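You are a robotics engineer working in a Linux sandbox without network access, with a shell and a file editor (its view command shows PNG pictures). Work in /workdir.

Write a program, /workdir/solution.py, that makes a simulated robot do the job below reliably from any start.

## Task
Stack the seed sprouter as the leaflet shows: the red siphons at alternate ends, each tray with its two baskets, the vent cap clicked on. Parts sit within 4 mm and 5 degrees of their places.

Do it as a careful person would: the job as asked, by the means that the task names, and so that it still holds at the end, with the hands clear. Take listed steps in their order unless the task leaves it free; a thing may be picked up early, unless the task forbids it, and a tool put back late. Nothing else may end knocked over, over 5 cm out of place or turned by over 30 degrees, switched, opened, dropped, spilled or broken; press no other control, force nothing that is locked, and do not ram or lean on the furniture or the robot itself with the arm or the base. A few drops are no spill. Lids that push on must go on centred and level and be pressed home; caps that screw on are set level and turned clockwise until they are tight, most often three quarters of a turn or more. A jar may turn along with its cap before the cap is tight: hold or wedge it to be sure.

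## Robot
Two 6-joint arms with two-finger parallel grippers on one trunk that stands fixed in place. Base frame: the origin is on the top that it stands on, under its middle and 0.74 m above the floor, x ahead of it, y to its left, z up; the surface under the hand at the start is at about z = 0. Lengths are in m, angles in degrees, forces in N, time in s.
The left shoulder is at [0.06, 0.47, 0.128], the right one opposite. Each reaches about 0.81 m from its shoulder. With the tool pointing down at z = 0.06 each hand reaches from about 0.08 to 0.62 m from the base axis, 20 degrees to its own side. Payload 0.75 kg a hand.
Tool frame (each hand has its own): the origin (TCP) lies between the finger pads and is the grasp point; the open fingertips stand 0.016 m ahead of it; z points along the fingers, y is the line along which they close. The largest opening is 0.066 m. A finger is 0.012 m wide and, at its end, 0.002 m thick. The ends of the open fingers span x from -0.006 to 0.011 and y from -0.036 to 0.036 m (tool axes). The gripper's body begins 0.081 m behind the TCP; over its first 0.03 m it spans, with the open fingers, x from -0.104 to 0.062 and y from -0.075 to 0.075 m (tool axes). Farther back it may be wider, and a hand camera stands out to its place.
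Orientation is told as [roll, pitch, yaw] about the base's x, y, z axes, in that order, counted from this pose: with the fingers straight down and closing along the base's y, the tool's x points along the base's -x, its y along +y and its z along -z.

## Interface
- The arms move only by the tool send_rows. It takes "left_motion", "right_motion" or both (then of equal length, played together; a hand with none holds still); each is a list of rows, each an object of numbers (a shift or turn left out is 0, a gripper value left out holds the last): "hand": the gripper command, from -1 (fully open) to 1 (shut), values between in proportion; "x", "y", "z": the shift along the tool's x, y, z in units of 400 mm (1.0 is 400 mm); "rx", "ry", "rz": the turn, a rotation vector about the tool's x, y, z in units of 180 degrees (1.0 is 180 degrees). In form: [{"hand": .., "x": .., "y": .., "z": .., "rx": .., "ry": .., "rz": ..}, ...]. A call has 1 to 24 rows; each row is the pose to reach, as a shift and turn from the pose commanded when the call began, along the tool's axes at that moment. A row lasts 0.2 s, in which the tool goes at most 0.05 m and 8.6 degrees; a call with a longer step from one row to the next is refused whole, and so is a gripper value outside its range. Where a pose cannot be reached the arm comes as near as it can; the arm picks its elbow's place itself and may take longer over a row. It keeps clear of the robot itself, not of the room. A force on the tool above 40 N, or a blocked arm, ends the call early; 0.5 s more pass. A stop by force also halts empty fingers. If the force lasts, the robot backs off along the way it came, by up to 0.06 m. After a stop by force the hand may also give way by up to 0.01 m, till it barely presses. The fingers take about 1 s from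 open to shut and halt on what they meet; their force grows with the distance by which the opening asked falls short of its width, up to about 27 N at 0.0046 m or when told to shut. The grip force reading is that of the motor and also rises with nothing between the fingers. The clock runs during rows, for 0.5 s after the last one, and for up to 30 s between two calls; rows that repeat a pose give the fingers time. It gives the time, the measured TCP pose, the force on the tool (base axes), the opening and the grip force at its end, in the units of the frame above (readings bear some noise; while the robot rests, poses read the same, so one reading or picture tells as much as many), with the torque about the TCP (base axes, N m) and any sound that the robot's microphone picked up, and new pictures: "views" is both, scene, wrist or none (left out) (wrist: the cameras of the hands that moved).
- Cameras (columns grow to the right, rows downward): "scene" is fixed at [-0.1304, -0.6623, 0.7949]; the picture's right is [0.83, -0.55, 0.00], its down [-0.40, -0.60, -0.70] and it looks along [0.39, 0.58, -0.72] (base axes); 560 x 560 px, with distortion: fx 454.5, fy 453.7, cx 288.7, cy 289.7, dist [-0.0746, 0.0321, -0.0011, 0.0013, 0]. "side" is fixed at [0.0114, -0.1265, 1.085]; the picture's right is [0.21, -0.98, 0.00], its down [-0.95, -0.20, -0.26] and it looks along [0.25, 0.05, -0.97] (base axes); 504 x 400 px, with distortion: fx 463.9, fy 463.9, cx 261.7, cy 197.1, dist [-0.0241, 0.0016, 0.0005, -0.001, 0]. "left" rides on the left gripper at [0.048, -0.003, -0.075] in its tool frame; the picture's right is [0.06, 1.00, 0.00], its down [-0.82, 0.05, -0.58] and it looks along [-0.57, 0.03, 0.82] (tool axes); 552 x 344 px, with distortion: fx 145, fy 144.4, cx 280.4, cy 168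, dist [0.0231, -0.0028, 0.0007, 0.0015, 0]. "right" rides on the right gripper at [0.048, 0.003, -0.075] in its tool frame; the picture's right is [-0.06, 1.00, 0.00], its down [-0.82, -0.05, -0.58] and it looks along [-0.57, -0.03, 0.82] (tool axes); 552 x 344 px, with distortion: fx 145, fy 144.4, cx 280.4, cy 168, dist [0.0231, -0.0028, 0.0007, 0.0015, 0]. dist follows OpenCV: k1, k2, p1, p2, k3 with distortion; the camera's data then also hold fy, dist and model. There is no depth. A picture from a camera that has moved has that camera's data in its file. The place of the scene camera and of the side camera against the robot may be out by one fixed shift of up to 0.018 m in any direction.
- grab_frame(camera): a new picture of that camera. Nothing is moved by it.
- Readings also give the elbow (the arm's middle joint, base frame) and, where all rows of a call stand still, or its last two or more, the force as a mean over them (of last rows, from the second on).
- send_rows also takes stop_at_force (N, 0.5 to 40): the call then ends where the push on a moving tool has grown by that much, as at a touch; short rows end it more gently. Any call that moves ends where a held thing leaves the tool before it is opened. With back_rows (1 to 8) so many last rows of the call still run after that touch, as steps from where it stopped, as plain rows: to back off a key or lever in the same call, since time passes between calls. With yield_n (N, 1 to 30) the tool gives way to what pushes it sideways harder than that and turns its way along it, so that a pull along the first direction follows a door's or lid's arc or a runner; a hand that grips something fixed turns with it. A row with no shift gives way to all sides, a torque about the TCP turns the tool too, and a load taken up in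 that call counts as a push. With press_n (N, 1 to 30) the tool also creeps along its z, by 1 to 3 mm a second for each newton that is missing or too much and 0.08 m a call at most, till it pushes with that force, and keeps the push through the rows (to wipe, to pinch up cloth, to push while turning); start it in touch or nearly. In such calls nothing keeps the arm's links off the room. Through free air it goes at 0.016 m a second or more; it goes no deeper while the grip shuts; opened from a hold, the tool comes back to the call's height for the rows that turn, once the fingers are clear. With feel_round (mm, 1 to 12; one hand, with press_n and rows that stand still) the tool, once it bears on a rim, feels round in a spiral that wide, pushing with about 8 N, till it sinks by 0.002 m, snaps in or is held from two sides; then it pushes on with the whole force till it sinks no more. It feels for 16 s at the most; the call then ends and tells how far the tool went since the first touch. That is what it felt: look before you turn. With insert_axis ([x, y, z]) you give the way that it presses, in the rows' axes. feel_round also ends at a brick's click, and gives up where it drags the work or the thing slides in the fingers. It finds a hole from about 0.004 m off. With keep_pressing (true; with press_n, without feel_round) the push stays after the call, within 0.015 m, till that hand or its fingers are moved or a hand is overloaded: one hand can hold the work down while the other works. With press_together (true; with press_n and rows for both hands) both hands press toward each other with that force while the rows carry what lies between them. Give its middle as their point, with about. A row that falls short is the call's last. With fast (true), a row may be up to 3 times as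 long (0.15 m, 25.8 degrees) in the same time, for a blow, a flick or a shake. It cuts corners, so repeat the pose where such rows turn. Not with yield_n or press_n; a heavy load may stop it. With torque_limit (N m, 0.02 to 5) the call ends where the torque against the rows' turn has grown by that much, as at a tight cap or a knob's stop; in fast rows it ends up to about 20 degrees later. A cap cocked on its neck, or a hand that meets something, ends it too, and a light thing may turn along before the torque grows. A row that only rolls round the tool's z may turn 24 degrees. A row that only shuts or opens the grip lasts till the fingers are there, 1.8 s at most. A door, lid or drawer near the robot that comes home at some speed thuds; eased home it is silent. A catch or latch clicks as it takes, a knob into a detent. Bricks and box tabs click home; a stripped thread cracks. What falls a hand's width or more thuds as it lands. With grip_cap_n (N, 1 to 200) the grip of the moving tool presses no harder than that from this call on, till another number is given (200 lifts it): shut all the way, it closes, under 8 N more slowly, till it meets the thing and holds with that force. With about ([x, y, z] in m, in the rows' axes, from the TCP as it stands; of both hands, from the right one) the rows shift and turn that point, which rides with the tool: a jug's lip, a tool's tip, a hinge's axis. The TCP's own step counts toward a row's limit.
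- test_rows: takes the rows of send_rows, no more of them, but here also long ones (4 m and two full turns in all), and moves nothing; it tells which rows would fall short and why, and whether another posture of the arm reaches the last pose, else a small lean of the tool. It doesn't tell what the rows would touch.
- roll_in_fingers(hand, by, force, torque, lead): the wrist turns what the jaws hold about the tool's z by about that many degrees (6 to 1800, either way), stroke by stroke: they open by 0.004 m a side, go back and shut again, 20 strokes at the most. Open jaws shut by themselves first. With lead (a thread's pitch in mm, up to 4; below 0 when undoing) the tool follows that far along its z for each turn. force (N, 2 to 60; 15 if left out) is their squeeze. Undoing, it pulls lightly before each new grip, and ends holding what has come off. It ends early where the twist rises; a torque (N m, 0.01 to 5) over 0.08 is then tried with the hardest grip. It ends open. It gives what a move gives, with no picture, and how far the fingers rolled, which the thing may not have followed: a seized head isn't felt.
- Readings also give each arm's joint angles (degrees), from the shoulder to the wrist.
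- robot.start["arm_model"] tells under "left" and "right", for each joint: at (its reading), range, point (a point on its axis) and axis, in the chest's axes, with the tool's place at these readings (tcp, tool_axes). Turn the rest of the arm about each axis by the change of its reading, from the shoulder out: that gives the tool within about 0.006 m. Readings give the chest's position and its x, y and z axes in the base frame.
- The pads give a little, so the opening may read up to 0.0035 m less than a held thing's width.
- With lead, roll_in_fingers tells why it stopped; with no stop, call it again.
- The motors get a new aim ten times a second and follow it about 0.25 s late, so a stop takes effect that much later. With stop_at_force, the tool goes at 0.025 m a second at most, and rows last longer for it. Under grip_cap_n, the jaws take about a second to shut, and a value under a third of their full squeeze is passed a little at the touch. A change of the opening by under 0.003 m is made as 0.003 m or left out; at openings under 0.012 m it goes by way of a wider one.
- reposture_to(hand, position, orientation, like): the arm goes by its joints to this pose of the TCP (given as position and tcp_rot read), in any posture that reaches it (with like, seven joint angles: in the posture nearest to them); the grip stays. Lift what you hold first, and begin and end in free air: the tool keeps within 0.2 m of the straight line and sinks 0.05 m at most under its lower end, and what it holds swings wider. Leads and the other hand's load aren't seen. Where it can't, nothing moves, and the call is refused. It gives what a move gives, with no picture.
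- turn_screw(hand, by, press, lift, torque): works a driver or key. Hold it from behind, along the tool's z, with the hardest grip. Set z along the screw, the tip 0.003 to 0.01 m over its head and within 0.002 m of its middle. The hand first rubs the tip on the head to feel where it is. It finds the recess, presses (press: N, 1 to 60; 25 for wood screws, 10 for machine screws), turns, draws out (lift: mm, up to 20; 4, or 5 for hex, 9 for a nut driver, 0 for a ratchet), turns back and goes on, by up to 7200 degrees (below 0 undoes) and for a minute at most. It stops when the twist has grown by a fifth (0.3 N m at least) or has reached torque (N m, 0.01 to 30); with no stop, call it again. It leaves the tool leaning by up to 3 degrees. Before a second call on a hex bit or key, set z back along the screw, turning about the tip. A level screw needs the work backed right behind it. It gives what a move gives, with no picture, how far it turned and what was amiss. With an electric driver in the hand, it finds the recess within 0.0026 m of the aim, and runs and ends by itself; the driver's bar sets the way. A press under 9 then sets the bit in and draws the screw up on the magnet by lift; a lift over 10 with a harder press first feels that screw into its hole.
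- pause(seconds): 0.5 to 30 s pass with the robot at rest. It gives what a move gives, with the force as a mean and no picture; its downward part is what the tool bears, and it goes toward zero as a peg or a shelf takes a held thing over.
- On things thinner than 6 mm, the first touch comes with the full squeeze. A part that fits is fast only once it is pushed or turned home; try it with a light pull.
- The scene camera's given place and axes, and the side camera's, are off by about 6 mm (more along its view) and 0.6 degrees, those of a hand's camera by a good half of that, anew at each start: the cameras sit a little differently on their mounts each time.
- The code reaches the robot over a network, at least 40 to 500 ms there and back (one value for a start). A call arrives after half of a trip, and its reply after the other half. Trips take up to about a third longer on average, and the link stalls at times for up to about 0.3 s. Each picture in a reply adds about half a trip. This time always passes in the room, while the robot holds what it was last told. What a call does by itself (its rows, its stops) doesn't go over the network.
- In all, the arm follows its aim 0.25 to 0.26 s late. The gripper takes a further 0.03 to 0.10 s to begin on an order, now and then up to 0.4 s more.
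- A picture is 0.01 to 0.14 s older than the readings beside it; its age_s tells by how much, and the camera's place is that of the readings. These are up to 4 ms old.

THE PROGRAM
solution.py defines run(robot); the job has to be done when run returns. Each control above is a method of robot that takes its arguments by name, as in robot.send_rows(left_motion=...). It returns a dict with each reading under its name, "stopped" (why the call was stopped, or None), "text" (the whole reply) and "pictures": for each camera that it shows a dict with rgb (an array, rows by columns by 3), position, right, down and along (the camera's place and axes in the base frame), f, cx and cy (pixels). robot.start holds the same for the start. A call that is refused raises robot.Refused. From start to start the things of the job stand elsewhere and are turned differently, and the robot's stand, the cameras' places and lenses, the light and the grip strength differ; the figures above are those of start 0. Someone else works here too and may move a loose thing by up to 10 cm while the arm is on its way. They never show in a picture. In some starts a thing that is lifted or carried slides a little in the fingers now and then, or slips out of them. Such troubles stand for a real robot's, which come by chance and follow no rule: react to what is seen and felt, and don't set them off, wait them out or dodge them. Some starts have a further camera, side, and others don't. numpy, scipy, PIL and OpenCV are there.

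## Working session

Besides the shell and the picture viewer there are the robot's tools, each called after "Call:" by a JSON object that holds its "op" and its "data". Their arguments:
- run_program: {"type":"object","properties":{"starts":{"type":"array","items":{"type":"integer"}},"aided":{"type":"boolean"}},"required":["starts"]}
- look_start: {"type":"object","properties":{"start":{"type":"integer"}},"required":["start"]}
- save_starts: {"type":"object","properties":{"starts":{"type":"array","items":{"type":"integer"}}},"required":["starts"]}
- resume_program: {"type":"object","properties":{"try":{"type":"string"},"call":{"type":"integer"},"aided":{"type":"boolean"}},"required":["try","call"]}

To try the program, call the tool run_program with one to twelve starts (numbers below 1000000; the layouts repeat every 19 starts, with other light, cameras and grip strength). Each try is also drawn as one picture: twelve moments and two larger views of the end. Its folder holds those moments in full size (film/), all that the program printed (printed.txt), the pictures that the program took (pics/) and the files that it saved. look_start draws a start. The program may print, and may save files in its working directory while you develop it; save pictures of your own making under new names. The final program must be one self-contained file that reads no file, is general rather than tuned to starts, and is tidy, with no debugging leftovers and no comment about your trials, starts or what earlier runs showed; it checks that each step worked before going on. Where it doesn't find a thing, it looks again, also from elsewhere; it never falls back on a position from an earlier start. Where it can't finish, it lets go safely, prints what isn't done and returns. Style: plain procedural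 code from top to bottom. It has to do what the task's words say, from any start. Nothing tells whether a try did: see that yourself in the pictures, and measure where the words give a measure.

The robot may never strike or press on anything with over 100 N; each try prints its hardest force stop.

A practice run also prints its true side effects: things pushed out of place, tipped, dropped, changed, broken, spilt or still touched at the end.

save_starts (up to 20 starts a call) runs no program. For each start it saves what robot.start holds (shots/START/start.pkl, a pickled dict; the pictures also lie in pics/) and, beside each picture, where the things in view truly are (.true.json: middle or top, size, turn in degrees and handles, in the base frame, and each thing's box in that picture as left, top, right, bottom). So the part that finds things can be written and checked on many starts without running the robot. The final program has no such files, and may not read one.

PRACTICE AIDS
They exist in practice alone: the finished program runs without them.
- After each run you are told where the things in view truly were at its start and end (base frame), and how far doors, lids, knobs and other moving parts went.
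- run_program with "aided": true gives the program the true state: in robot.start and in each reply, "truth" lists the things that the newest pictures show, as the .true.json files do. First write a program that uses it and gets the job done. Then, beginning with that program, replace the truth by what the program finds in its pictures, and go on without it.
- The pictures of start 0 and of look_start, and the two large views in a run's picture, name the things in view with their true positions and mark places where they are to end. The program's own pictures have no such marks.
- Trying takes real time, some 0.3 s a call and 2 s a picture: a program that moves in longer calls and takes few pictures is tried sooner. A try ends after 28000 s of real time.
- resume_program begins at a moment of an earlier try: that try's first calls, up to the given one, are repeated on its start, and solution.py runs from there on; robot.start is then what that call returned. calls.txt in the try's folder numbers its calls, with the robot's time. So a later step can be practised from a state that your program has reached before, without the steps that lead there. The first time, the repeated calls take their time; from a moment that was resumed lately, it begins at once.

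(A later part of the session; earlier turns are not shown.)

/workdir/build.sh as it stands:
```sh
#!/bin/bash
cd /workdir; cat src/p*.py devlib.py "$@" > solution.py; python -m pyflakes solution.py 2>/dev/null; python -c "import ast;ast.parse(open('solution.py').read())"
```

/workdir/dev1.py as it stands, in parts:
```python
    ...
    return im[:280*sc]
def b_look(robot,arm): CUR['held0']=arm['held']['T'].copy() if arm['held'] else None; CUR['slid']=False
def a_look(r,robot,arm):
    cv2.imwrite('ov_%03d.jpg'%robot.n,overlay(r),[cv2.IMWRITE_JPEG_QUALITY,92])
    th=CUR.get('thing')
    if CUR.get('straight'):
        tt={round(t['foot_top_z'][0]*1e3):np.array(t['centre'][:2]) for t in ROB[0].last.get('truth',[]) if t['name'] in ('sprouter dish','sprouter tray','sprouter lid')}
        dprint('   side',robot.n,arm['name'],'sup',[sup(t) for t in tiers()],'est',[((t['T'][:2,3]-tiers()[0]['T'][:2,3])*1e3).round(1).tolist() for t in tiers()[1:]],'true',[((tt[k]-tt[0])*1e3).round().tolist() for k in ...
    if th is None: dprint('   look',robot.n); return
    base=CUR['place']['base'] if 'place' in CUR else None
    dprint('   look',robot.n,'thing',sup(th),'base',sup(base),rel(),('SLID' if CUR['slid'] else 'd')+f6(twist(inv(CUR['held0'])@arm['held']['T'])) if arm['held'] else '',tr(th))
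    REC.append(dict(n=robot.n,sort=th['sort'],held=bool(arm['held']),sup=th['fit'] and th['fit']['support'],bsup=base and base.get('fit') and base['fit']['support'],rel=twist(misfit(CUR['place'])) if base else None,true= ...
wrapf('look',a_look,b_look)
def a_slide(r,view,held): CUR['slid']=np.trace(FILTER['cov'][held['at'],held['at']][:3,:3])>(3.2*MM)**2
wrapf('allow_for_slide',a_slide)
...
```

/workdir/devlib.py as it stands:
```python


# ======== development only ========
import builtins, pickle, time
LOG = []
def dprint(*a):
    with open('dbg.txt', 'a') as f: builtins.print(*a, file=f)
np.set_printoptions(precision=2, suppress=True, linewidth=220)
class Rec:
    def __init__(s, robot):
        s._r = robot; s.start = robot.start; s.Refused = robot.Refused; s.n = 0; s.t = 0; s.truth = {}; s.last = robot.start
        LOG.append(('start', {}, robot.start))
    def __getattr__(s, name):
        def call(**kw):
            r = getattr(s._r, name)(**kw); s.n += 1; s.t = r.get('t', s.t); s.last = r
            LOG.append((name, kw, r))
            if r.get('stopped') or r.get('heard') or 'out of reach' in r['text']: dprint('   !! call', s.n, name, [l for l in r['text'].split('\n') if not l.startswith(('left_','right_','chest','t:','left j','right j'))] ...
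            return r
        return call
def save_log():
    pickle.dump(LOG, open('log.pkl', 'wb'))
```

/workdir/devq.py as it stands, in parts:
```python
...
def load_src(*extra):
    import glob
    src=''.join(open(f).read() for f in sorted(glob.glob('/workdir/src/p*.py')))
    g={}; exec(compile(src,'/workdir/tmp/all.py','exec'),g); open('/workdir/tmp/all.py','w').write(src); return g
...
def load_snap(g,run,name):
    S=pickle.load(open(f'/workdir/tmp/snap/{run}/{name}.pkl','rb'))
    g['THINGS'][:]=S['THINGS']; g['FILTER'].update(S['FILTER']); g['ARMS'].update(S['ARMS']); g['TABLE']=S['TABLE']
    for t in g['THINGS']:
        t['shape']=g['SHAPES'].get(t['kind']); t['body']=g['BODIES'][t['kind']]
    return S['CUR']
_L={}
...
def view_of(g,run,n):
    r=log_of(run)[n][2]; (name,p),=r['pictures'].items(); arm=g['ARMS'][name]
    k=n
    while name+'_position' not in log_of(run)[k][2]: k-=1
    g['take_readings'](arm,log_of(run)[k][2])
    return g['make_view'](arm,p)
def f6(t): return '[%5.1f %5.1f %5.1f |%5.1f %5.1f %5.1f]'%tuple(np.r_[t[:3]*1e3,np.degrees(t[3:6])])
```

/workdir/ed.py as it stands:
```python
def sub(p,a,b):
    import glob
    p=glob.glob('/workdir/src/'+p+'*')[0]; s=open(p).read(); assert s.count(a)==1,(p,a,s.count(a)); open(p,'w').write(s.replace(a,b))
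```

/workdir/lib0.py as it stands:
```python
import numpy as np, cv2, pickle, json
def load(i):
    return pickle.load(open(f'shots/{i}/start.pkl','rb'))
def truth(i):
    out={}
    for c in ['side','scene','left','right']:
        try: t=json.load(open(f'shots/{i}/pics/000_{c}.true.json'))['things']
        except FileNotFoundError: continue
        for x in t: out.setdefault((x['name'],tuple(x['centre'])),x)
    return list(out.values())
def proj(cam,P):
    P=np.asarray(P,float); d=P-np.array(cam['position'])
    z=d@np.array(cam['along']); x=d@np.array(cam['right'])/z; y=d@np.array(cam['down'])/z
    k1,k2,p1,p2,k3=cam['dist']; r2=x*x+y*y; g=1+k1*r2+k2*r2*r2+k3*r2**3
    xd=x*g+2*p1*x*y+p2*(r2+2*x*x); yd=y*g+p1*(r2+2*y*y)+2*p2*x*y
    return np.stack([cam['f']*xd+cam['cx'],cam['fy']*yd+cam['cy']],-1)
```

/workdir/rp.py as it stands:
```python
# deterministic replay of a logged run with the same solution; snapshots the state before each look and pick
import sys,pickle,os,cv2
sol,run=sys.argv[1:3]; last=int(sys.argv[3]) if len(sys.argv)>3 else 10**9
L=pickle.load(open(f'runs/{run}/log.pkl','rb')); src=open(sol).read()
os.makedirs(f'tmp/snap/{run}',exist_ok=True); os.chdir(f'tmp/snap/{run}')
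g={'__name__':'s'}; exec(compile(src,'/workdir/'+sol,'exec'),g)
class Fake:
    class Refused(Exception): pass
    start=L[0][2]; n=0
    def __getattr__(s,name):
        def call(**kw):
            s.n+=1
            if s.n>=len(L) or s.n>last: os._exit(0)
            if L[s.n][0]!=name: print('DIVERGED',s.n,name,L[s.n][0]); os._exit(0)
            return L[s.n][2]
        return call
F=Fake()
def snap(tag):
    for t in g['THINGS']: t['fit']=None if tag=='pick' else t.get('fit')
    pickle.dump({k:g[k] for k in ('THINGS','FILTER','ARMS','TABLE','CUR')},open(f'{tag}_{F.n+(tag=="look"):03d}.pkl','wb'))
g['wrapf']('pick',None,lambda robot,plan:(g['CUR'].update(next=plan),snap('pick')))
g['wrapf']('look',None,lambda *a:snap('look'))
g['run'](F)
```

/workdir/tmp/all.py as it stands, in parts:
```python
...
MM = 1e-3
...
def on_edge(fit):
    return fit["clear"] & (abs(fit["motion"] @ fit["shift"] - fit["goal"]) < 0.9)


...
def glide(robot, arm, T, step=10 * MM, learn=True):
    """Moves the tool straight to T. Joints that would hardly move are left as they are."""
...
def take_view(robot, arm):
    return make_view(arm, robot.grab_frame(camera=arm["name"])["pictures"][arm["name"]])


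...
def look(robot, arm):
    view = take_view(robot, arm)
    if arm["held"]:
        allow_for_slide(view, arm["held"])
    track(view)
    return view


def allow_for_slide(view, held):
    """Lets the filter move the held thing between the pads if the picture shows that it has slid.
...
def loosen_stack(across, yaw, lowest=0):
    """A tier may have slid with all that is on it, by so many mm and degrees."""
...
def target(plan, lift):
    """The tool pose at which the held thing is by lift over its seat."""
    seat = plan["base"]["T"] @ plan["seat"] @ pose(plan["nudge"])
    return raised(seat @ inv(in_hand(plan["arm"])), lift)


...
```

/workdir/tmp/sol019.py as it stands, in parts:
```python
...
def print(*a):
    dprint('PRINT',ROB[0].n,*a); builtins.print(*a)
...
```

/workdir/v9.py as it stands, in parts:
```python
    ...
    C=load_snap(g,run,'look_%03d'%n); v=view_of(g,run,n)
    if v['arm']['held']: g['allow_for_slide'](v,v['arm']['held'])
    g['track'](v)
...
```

```bash
cd /workdir && python - <<'E'
from ed import sub
sub('p7','''def look(robot, arm):
    view = take_view(robot, arm)
    if arm["held"]:
        allow_for_slide(view, arm["held"])''','''def look(robot, arm, touched=False):
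    view = take_view(robot, arm)
    if arm["held"]:
        allow_for_slide(view, arm["held"], touched)''')
sub('p7','def allow_for_slide(view, held):','def allow_for_slide(view, held, touched):')
sub('p7','''    Mostly it sinks straight down. Glare on a rim can feign any other slide, so that must show plainly.''','''    In free air it mostly sinks straight down; any other slide, which glare can feign, must show plainly.''')
sub('p7','(0, 3, 5, 0.2)):','(0, 3, 5, 0.07 if touched else 0.2)):')
sub('p8','''        glide(robot, arm, target(plan, lift), 5 * MM, learn=False)
    look(robot, arm)''','''        glide(robot, arm, target(plan, lift), 5 * MM, learn=False)
    look(robot, arm, touched=True)''')
sub('p8','''        loosen_stack(1, 0.6)
        look(robot, arm)
    raise''','''        loosen_stack(1, 0.6)
        look(robot, arm, touched=True)
    raise''')
sub('p3','''def on_edge(fit):
    return fit["clear"] & (abs(fit["motion"] @ fit["shift"] - fit["goal"]) < 0.9)''','''def on_edge(fit, slack=0.0):
    """Which points of the outline have an edge within 0.9 pixels, or within slack on the thing."""
    limit = np.maximum(0.9, slack * norm(fit["motion"][:, :3], axis=1))
    return fit["clear"] & (abs(fit["motion"] @ fit["shift"] - fit["goal"]) < limit)''')
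sub('p3','    good = on_edge(fit)\n','    good = on_edge(fit, 0.9 * MM)\n')
sub('p7','thing["fit"]["support"] < 0.4','thing["fit"]["support"] < 0.3')
E
sed -i "s/g\['allow_for_slide'\](v,v\['arm'\]\['held'\])/g['allow_for_slide'](v,v['arm']['held'],False)/" w1.py v9.py
sed -i "s/def b_look(robot,arm):/def b_look(robot,arm,**k):/; s/def a_look(r,robot,arm):/def a_look(r,robot,arm,**k):/; s/def a_slide(r,view,held):/def a_slide(r,view,held,*a):/" dev1.py
sed -i "s/lambda \*a:snap('look')/lambda *a,**k:snap('look')/" rp.py
export OMP_NUM_THREADS=1
python w1.py 017_start14 018_start54 019_start62 > tmp/o1.txt & python w1.py 018_start56 017_start11 019_start58 > tmp/o2.txt; wait; cat tmp/o1.txt tmp/o2.txt
```

```text
FALSE base dish                  n  19  min 0.10 p5 0.13 med 0.27 p95 0.65 max 0.72  <.6 17 <.4 13
FALSE base lid                   n  15  min 0.01 p5 0.01 med 0.04 p95 0.45 max 0.56  <.6 15 <.4 13
FALSE base tray                  n 183  min 0.00 p5 0.00 med 0.09 p95 0.58 max 1.00  <.6 174 <.4 167
FALSE loose basket               n  66  min 0.00 p5 0.01 med 0.05 p95 0.25 max 0.30  <.6 66 <.4 66
FALSE loose cap                  n  12  min 0.00 p5 0.00 med 0.07 p95 0.57 max 1.00  <.6 11 <.4 11
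FALSE loose lid                  n  12  min 0.01 p5 0.01 med 0.05 p95 0.41 max 0.42  <.6 12 <.4 10
FALSE loose siphon               n  23  min 0.00 p5 0.00 med 0.07 p95 1.00 max 1.00  <.6 20 <.4 19
FALSE loose tray                 n  30  min 0.01 p5 0.03 med 0.22 p95 0.63 max 0.68  <.6 28 <.4 25
base of basket tray              n  84  min 0.44 p5 0.65 med 1.00 p95 1.00 max 1.00  <.6 4 <.4 0
base of cap lid                  n  12  min 0.94 p5 0.95 med 0.99 p95 1.00 max 1.00  <.6 0 <.4 0
base of lid tray                 n   5  min 0.97 p5 0.98 med 1.00 p95 1.00 max 1.00  <.6 0 <.4 0
base of siphon tray              n  45  min 0.39 p5 0.49 med 0.94 p95 1.00 max 1.00  <.6 9 <.4 1
base of tray dish                n  12  min 0.95 p5 0.95 med 1.00 p95 1.00 max 1.00  <.6 0 <.4 0
base of tray tray                n  20  min 0.00 p5 0.76 med 1.00 p95 1.00 max 1.00  <.6 1 <.4 1
basket held                      n  84  min 0.74 p5 0.88 med 1.00 p95 1.00 max 1.00  <.6 0 <.4 0
basket loose                     n  55  min 0.00 p5 0.73 med 1.00 p95 1.00 max 1.00  <.6 1 <.4 1
basket placed                    n  19  min 0.59 p5 0.64 med 0.99 p95 1.00 max 1.00  <.6 1 <.4 0
cap held                         n  12  min 1.00 p5 1.00 med 1.00 p95 1.00 max 1.00  <.6 0 <.4 0
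cap loose                        n   9  min 0.93 p5 0.96 med 1.00 p95 1.00 max 1.00  <.6 0 <.4 0
cap placed                       n   3  min 1.00 p5 1.00 med 1.00 p95 1.00 max 1.00  <.6 0 <.4 0
lid held                         n  15  min 0.64 p5 0.75 med 1.00 p95 1.00 max 1.00  <.6 0 <.4 0
lid loose                        n   9  min 0.82 p5 0.87 med 1.00 p95 1.00 max 1.00  <.6 0 <.4 0
lid placed                       n   3  min 1.00 p5 1.00 med 1.00 p95 1.00 max 1.00  <.6 0 <.4 0
siphon held                      n  45  min 0.90 p5 1.00 med 1.00 p95 1.00 max 1.00  <.6 0 <.4 0
siphon loose                     n  27  min 0.94 p5 0.96 med 1.00 p95 1.00 max 1.00  <.6 0 <.4 0
siphon placed                    n   9  min 0.96 p5 0.98 med 1.00 p95 1.00 max 1.00  <.6 0 <.4 0
tray held                        n  36  min 0.17 p5 0.32 med 0.93 p95 1.00 max 1.00  <.6 6 <.4 4
tray loose                       n  28  min 0.57 p5 0.57 med 0.92 p95 1.00 max 1.00  <.6 3 <.4 0
tray placed                      n   9  min 0.91 p5 0.94 med 1.00 p95 1.00 max 1.00  <.6 0 <.4 0
FALSE base dish                  n   7  min 0.17 p5 0.18 med 0.21 p95 0.31 max 0.34  <.6 7 <.4 7
FALSE base lid                   n  27  min 0.01 p5 0.01 med 0.37 p95 0.56 max 0.62  <.6 26 <.4 17
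FALSE base tray                  n 165  min 0.00 p5 0.02 med 0.12 p95 0.74 max 1.00  <.6 152 <.4 137
FALSE loose basket               n  45  min 0.01 p5 0.01 med 0.04 p95 0.27 max 0.30  <.6 45 <.4 45
FALSE loose cap                  n  15  min 0.00 p5 0.01 med 0.05 p95 0.54 max 1.00  <.6 14 <.4 14
FALSE loose lid                  n   9  min 0.01 p5 0.01 med 0.06 p95 0.37 max 0.37  <.6 9 <.4 9
FALSE loose siphon               n  30  min 0.00 p5 0.00 med 0.05 p95 0.69 max 1.00  <.6 28 <.4 28
FALSE loose tray                 n  42  min 0.01 p5 0.01 med 0.16 p95 0.57 max 0.76  <.6 40 <.4 37
base of basket tray              n 109  min 0.60 p5 0.89 med 1.00 p95 1.00 max 1.00  <.6 0 <.4 0
base of cap lid                  n  24  min 0.91 p5 0.91 med 0.96 p95 1.00 max 1.00  <.6 0 <.4 0
base of lid tray                 n   6  min 0.98 p5 0.98 med 1.00 p95 1.00 max 1.00  <.6 0 <.4 0
base of siphon tray              n  42  min 0.62 p5 0.71 med 1.00 p95 1.00 max 1.00  <.6 0 <.4 0
base of tray dish                n  12  min 0.96 p5 0.98 med 1.00 p95 1.00 max 1.00  <.6 0 <.4 0
base of tray tray                n  20  min 0.00 p5 0.65 med 1.00 p95 1.00 max 1.00  <.6 1 <.4 1
basket held                      n 117  min 0.31 p5 0.88 med 0.99 p95 1.00 max 1.00  <.6 2 <.4 1
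basket loose                     n  62  min 0.34 p5 0.68 med 1.00 p95 1.00 max 1.00  <.6 2 <.4 1
basket placed                    n  18  min 0.73 p5 0.89 med 0.98 p95 1.00 max 1.00  <.6 0 <.4 0
cap held                         n  24  min 1.00 p5 1.00 med 1.00 p95 1.00 max 1.00  <.6 0 <.4 0
cap loose                        n   9  min 0.88 p5 0.91 med 1.00 p95 1.00 max 1.00  <.6 0 <.4 0
cap placed                       n   3  min 1.00 p5 1.00 med 1.00 p95 1.00 max 1.00  <.6 0 <.4 0
lid held                         n  15  min 0.93 p5 0.94 med 0.99 p95 1.00 max 1.00  <.6 0 <.4 0
lid loose                        n   9  min 0.87 p5 0.89 med 0.96 p95 1.00 max 1.00  <.6 0 <.4 0
lid placed                       n   3  min 0.95 p5 0.95 med 1.00 p95 1.00 max 1.00  <.6 0 <.4 0
siphon held                      n  42  min 0.76 p5 0.94 med 1.00 p95 1.00 max 1.00  <.6 0 <.4 0
siphon loose                     n  27  min 0.93 p5 0.95 med 1.00 p95 1.00 max 1.00  <.6 0 <.4 0
siphon placed                    n   9  min 0.96 p5 0.98 med 1.00 p95 1.00 max 1.00  <.6 0 <.4 0
tray held                        n  49  min 0.55 p5 0.86 med 0.97 p95 1.00 max 1.00  <.6 1 <.4 0
tray loose                       n  32  min 0.02 p5 0.92 med 1.00 p95 1.00 max 1.00  <.6 1 <.4 1
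tray placed                      n  10  min 0.93 p5 0.93 med 0.99 p95 1.00 max 1.00  <.6 0 <.4 0
```

```bash
cd /workdir && python - <<'E'
from ed import sub
sub('p7','thing["fit"]["support"] < 0.3','thing["fit"]["support"] < 0.4')
E
cat > w11.py <<'E'
from devq import *
import glob,devq,re
g=load_src()
for run in sys.argv[1:]:
    devq._L.clear(); on=False
    for l in open(f'runs/{run}/dbg.txt'):
        if l.startswith('PICK'): on=False; cur=l.split('[')[0]
        if ' dip ' in l: on=True
        m=re.match(r'\s+look (\d+) thing (\S+).*(SLID| d)(\[.*?\])',l)
        if not m or 'tray' not in cur: continue
        n=int(m[1]); C=load_snap(g,run,'look_%03d'%n); v=view_of(g,run,n); h=v['arm']['held']; T=h['T'].copy()
        g['allow_for_slide'](v,h,on); g['track'](v)
        if h['fit']['support']<0.7 or m[3]=='SLID': print(run,n,on,'old',m[2],m[3],m[4],'new %.2f'%h['fit']['support'],f6(g['twist'](g['inv'](T)@h['T'])))
E
export OMP_NUM_THREADS=1; python w11.py 017_start14 018_start54 019_start62 019_start60 017_start11 016_start7
```

```text
017_start14 185 False old 0.36/0.60  d [  0.0  -0.0   0.0 | -0.0  -0.0  -0.0] new 0.56 [  0.0  -0.0   0.0 | -0.0  -0.0  -0.0]
017_start14 188 False old 0.89/0.50 SLID [ -0.5   0.2  -1.8 |  0.1   0.3   0.2] new 0.78 [ -0.1  -0.2  -0.4 | -0.2  -0.3   0.2]
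017_start14 345 False old 0.36/0.63  d [ -0.0   0.0   0.0 | -0.0   0.0  -0.0] new 0.39 [ -0.0   0.0   0.0 | -0.0   0.0  -0.0]
017_start14 349 False old 0.20/0.32  d [  0.0   0.0   0.0 |  0.0  -0.0   0.0] new 0.29 [  0.0   0.0   0.0 |  0.0  -0.0   0.0]
017_start14 357 True old 0.28/0.30  d [  0.0   0.0   0.0 |  0.0  -0.0   0.0] new 0.33 [  0.0   0.0   0.0 |  0.0  -0.0   0.0]
018_start54 161 False old 0.48/0.49  d [ -0.0   0.0   0.0 |  0.0  -0.0   0.0] new 0.59 [ -0.0   0.0   0.0 |  0.0  -0.0   0.0]
019_start62 181 False old 0.16/0.35  d [ -0.0  -0.0   0.0 |  0.0  -0.0  -0.0] new 0.17 [ -0.0  -0.0   0.0 |  0.0  -0.0  -0.0]
019_start62 183 False old 1.00/0.28 SLID [ -0.2   0.2 -10.5 |  0.2  -0.1   0.3] new 1.00 [ -0.2   0.2 -10.7 |  0.1  -0.1   0.2]
019_start62 312 False old 0.51/0.54  d [  0.0   0.0   0.0 | -0.0  -0.0   0.0] new 0.69 [ -0.2   0.3  -0.5 | -0.0   0.4   0.1]
019_start60 53 False old 0.89/0.62 SLID [ -0.2   0.1  -5.3 |  0.7   0.4  -0.3] new 0.98 [ -0.3   0.1  -5.5 |  0.7   0.2  -0.3]
019_start60 56 False old 0.10/0.33  d [  0.0   0.0   0.0 |  0.0   0.0  -0.0] new 0.16 [  0.0   0.0   0.0 |  0.0   0.0  -0.0]
019_start60 58 False old 0.73/0.27 SLID [ -0.3   0.0  -6.2 |  1.1  -0.6  -0.5] new 0.80 [ -0.1   0.5  -6.4 |  1.0  -0.4  -0.0]
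019_start60 184 False old 0.90/0.26 SLID [  0.0   0.2  -6.9 | -0.4   0.2  -0.3] new 0.90 [  0.1   0.0  -7.2 | -0.2   0.1  -0.2]
017_start11 52 False old 0.99/0.22 SLID [ -0.1  -0.5  -6.6 | -1.5   0.5  -0.3] new 0.99 [ -0.2  -0.5  -6.8 | -1.3   0.2  -0.2]
016_start7 62 False old 0.74/0.46 SLID [ -1.2   0.4  -0.6 | -0.1   1.1   0.5] new 0.93 [ -0.9   0.2  -0.4 | -0.0   0.5   0.5]
016_start7 195 False old 0.72/0.32 SLID [  0.5  -5.4  -5.1 | -7.5  -0.2   0.1] new 0.81 [  0.2  -0.1  -0.1 | -0.0  -0.0   0.1]
016_start7 198 False old 0.52/0.24  d [  0.0   0.0   0.0 | -0.0   0.0   0.0] new 0.55 [  0.0   0.0   0.0 | -0.0   0.0   0.0]
016_start7 200 False old 0.98/0.43 SLID [ -0.3   4.6   5.0 |  7.4   0.2   0.2] new 0.67 [  2.2   4.1   3.8 |  6.5   0.2   0.1]
016_start7 209 True old 0.93/0.27 SLID [ -0.0   0.1   0.3 | -0.0  -0.4   0.1] new 0.96 [ -0.1   0.0   0.2 | -0.0  -0.3   0.0]
016_start7 225 False old 0.93/0.36 SLID [ -0.2   0.4  -0.7 |  0.3   0.3  -0.0] new 0.94 [ -0.2   0.2  -0.3 |  0.2   0.2  -0.0]
016_start7 234 True old 0.91/0.23 SLID [  0.2  -0.1   0.3 | -0.2  -0.7   0.0] new 0.91 [  0.1  -0.0   0.1 | -0.1  -0.2   0.0]
```

```bash
cd /workdir && grep -B8 -A14 "look 345 " runs/017_start14/dbg.txt | cut -c1-200; python v9.py 017_start14:339,343,345,349
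```

```text
   look 332 thing 0.38/0.81 base -   TRUE [0.135, 0.122] yaw -17.0 tilt 0 z [0.0, 0.046]
   FOUND tray [[0.137, 0.13, 0.0]]
PICK tray [0.14, 0.128, -0.0] right 90 16 cost 1.2 call 332 t 607.3
   look 337 thing 0.45/0.81 base -   TRUE [0.135, 0.122] yaw -17.0 tilt 0 z [0.0, 0.046]
   look 339 thing 0.53/0.71 base -   TRUE [0.135, 0.122] yaw -17.0 tilt 0 z [0.0, 0.046]
   settle 1 [  1.0  -0.6  -0.6 | -0.2   0.0  -0.4] -> [ -0.3   0.2  -2.6 |  0.1   0.1   0.1]
   grip 5.1
   look 343 thing 0.44/0.65 base -   TRUE [0.132, 0.123] yaw -17.0 tilt 0 z [0.0, 0.046]
   look 345 thing 0.36/0.63 base -  d[ -0.0   0.0   0.0 | -0.0   0.0  -0.0] TRUE [0.132, 0.121] yaw -17.0 tilt 0 z [0.056, 0.103]
  PLACE on tray call 345
   look 347 thing 0.73/0.32 base 1.00/0.12 rel[ -0.1  29.3  67.5 |  0.2   0.0   0.0] d[ -0.7  -0.2   0.2 |  0.5  -0.0   0.0] TRUE [0.3, -0.083] yaw -93.0 tilt 0 z [0.197, 0.244]
  LOWER nudge [0. 0. 0.]
   look 349 thing 0.20/0.32 base 0.65/0.17 rel[  0.3   0.9  12.8 | -0.0   0.3  -0.1] d[  0.0   0.0   0.0 |  0.0  -0.0   0.0] TRUE [0.271, -0.081] yaw -93.0 tilt 0 z [0.142, 0.189]
   settle 6 [ -1.1   0.2  -1.2 |  0.5  -0.3   0.1] -> [  0.4  -0.3  -1.4 | -0.1   0.2   0.2]
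   dip 356 rel[  0.1  -0.2  -0.1 |  0.1  -0.8  -0.3] lag 3.5 F [-4.0, -7.0, 2.2]
   look 357 thing 0.28/0.30 base 0.73/0.15 rel[  0.2  -0.1  -0.1 |  0.0  -0.8  -0.4] d[  0.0   0.0   0.0 |  0.0  -0.0   0.0] TRUE [0.27, -0.081] yaw -93.0 tilt 0 z [0.129, 0.175]
   look 360 thing 0.82/0.42 base 0.78/0.15 rel[  0.2  -0.5  -0.6 |  0.3  -0.0  -0.2]  TRUE [0.27, -0.08] yaw -93.0 tilt 0 z [0.129, 0.175]
  DONE tray True
PICK purple basket [0.427, -0.239, 0.0] right 90 0 cost 3.0 call 360 t 657.7
   look 364 thing 1.00/0.84 base -   TRUE [0.42, -0.245] yaw -1.0 tilt 0 z [0.0, 0.03]
   look 366 thing 1.00/0.70 base -   TRUE [0.42, -0.245] yaw -1.0 tilt 0 z [0.0, 0.03]
   settle 3 [  1.2   0.6   1.9 |  0.1  -0.0  -0.3] -> [ -0.2   0.3   1.8 | -0.1   0.1  -0.3]
   grip 6.8
339 tray -0.000 sup 0.73 share 0.71 [  1.3   0.5  -0.0 |  0.2  -0.3   1.4] edge -0.37
343 tray -0.000 sup 0.57 share 0.65 [ -2.1   1.2   0.2 |  0.3  -0.7   1.3] edge -0.06
345 dish -0.000 sup 1.00 share 0.08 [ -0.7  -0.1  -0.1 | -0.3  -0.2   0.4] edge 0.03
345 tray 0.115 sup 0.39 share 0.63 [ -1.0  -0.5   0.7 |  0.7  -0.2  -0.0] edge -0.53
349 orange basket 0.096 sup 1.00 share 0.23 [ -0.4   0.0  -0.0 |  0.1  -0.1   0.1] edge -0.04
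349 orange basket 0.096 sup 1.00 share 0.27 [  0.4   0.2   0.6 |  0.3  -0.5  -0.0] edge -0.00
349 tray 0.046 sup 1.00 share 0.10 [ -0.4  -0.3   0.7 |  0.3  -0.1   0.1] edge 0.11
349 dish -0.000 sup 1.00 share 0.27 [ -0.3   0.3  -0.3 |  0.4  -0.1   0.4] edge 0.03
349 tray 0.087 sup 0.84 share 0.17 [  0.5   0.1   0.3 | -0.3  -0.2   0.2] edge -0.05
349 tray 0.114 sup 0.29 share 0.32 [ -0.3  -0.4   0.3 |  0.1  -0.0  -0.0] edge -0.19
```

View /workdir/tmp/a.png

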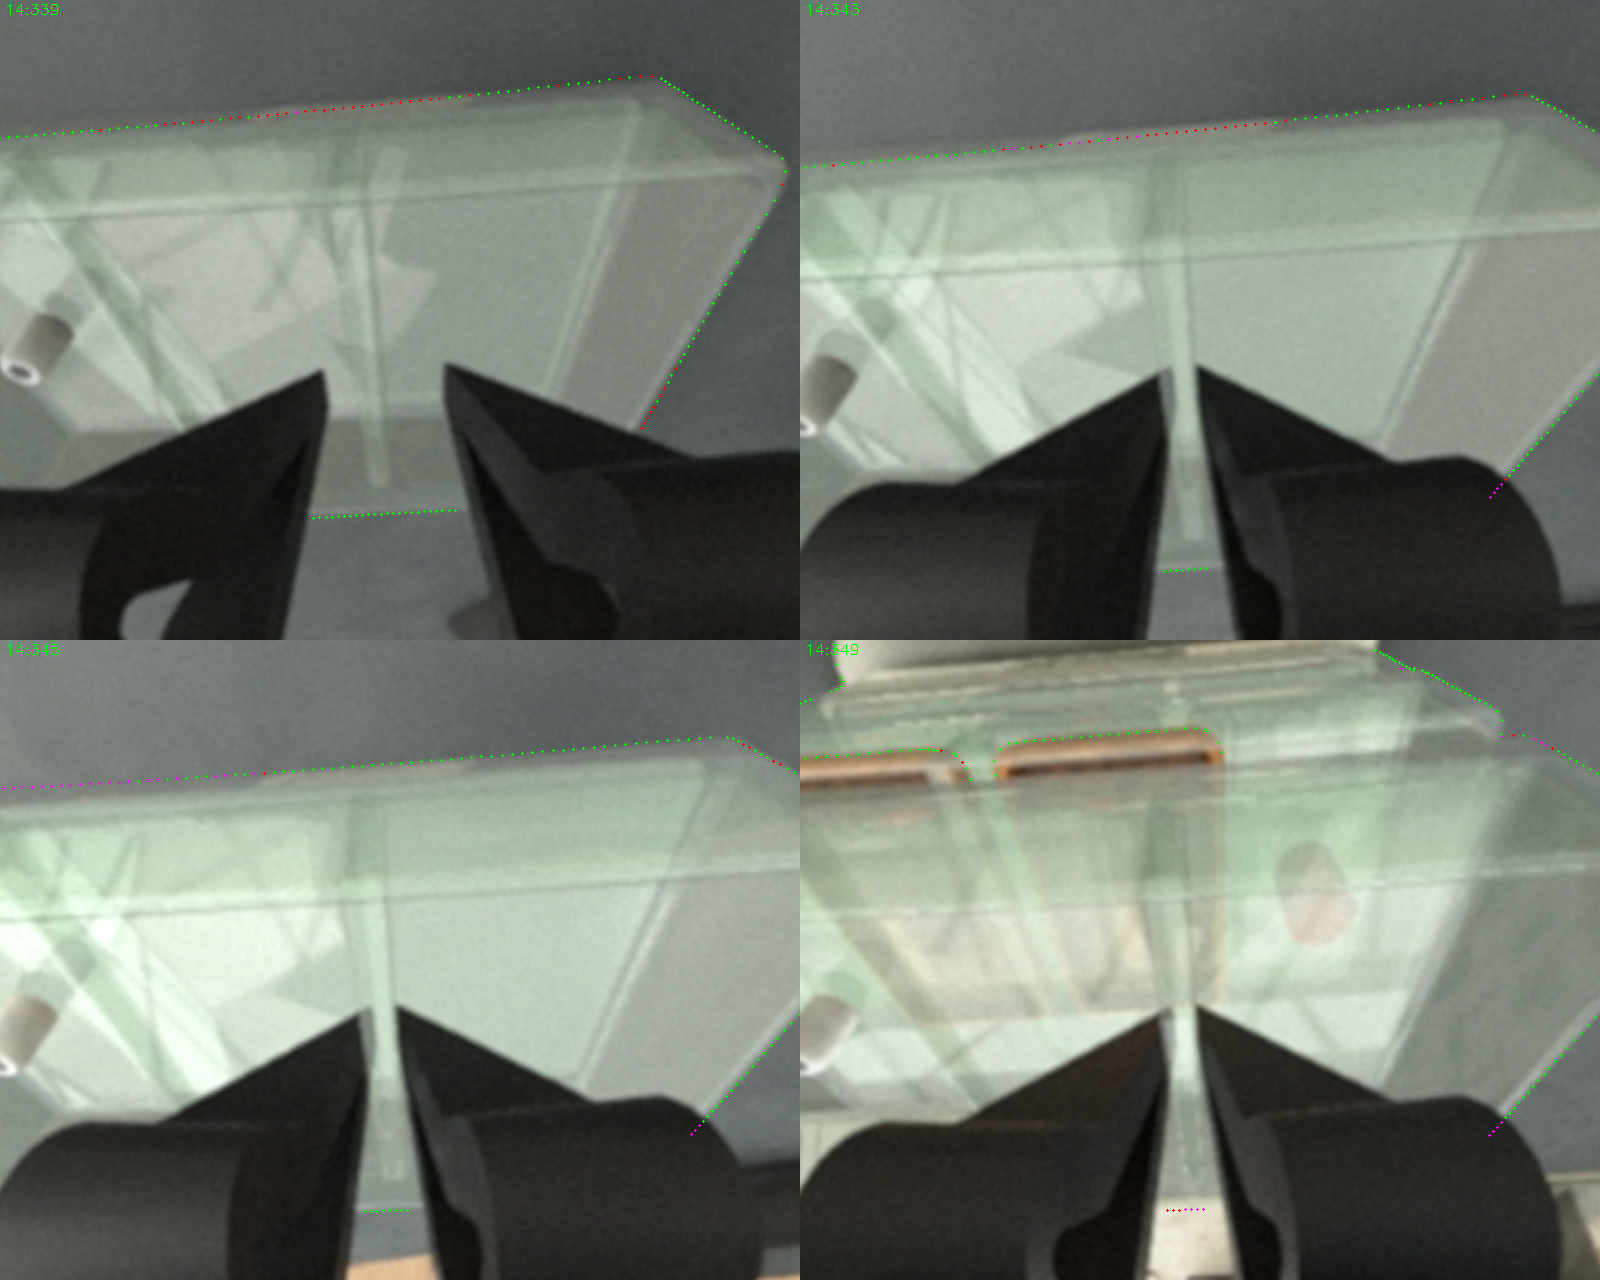

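```bash
cd /workdir && ./build.sh dev1.py && cp solution.py tmp/sol020.py
```

```text
(no output)
```

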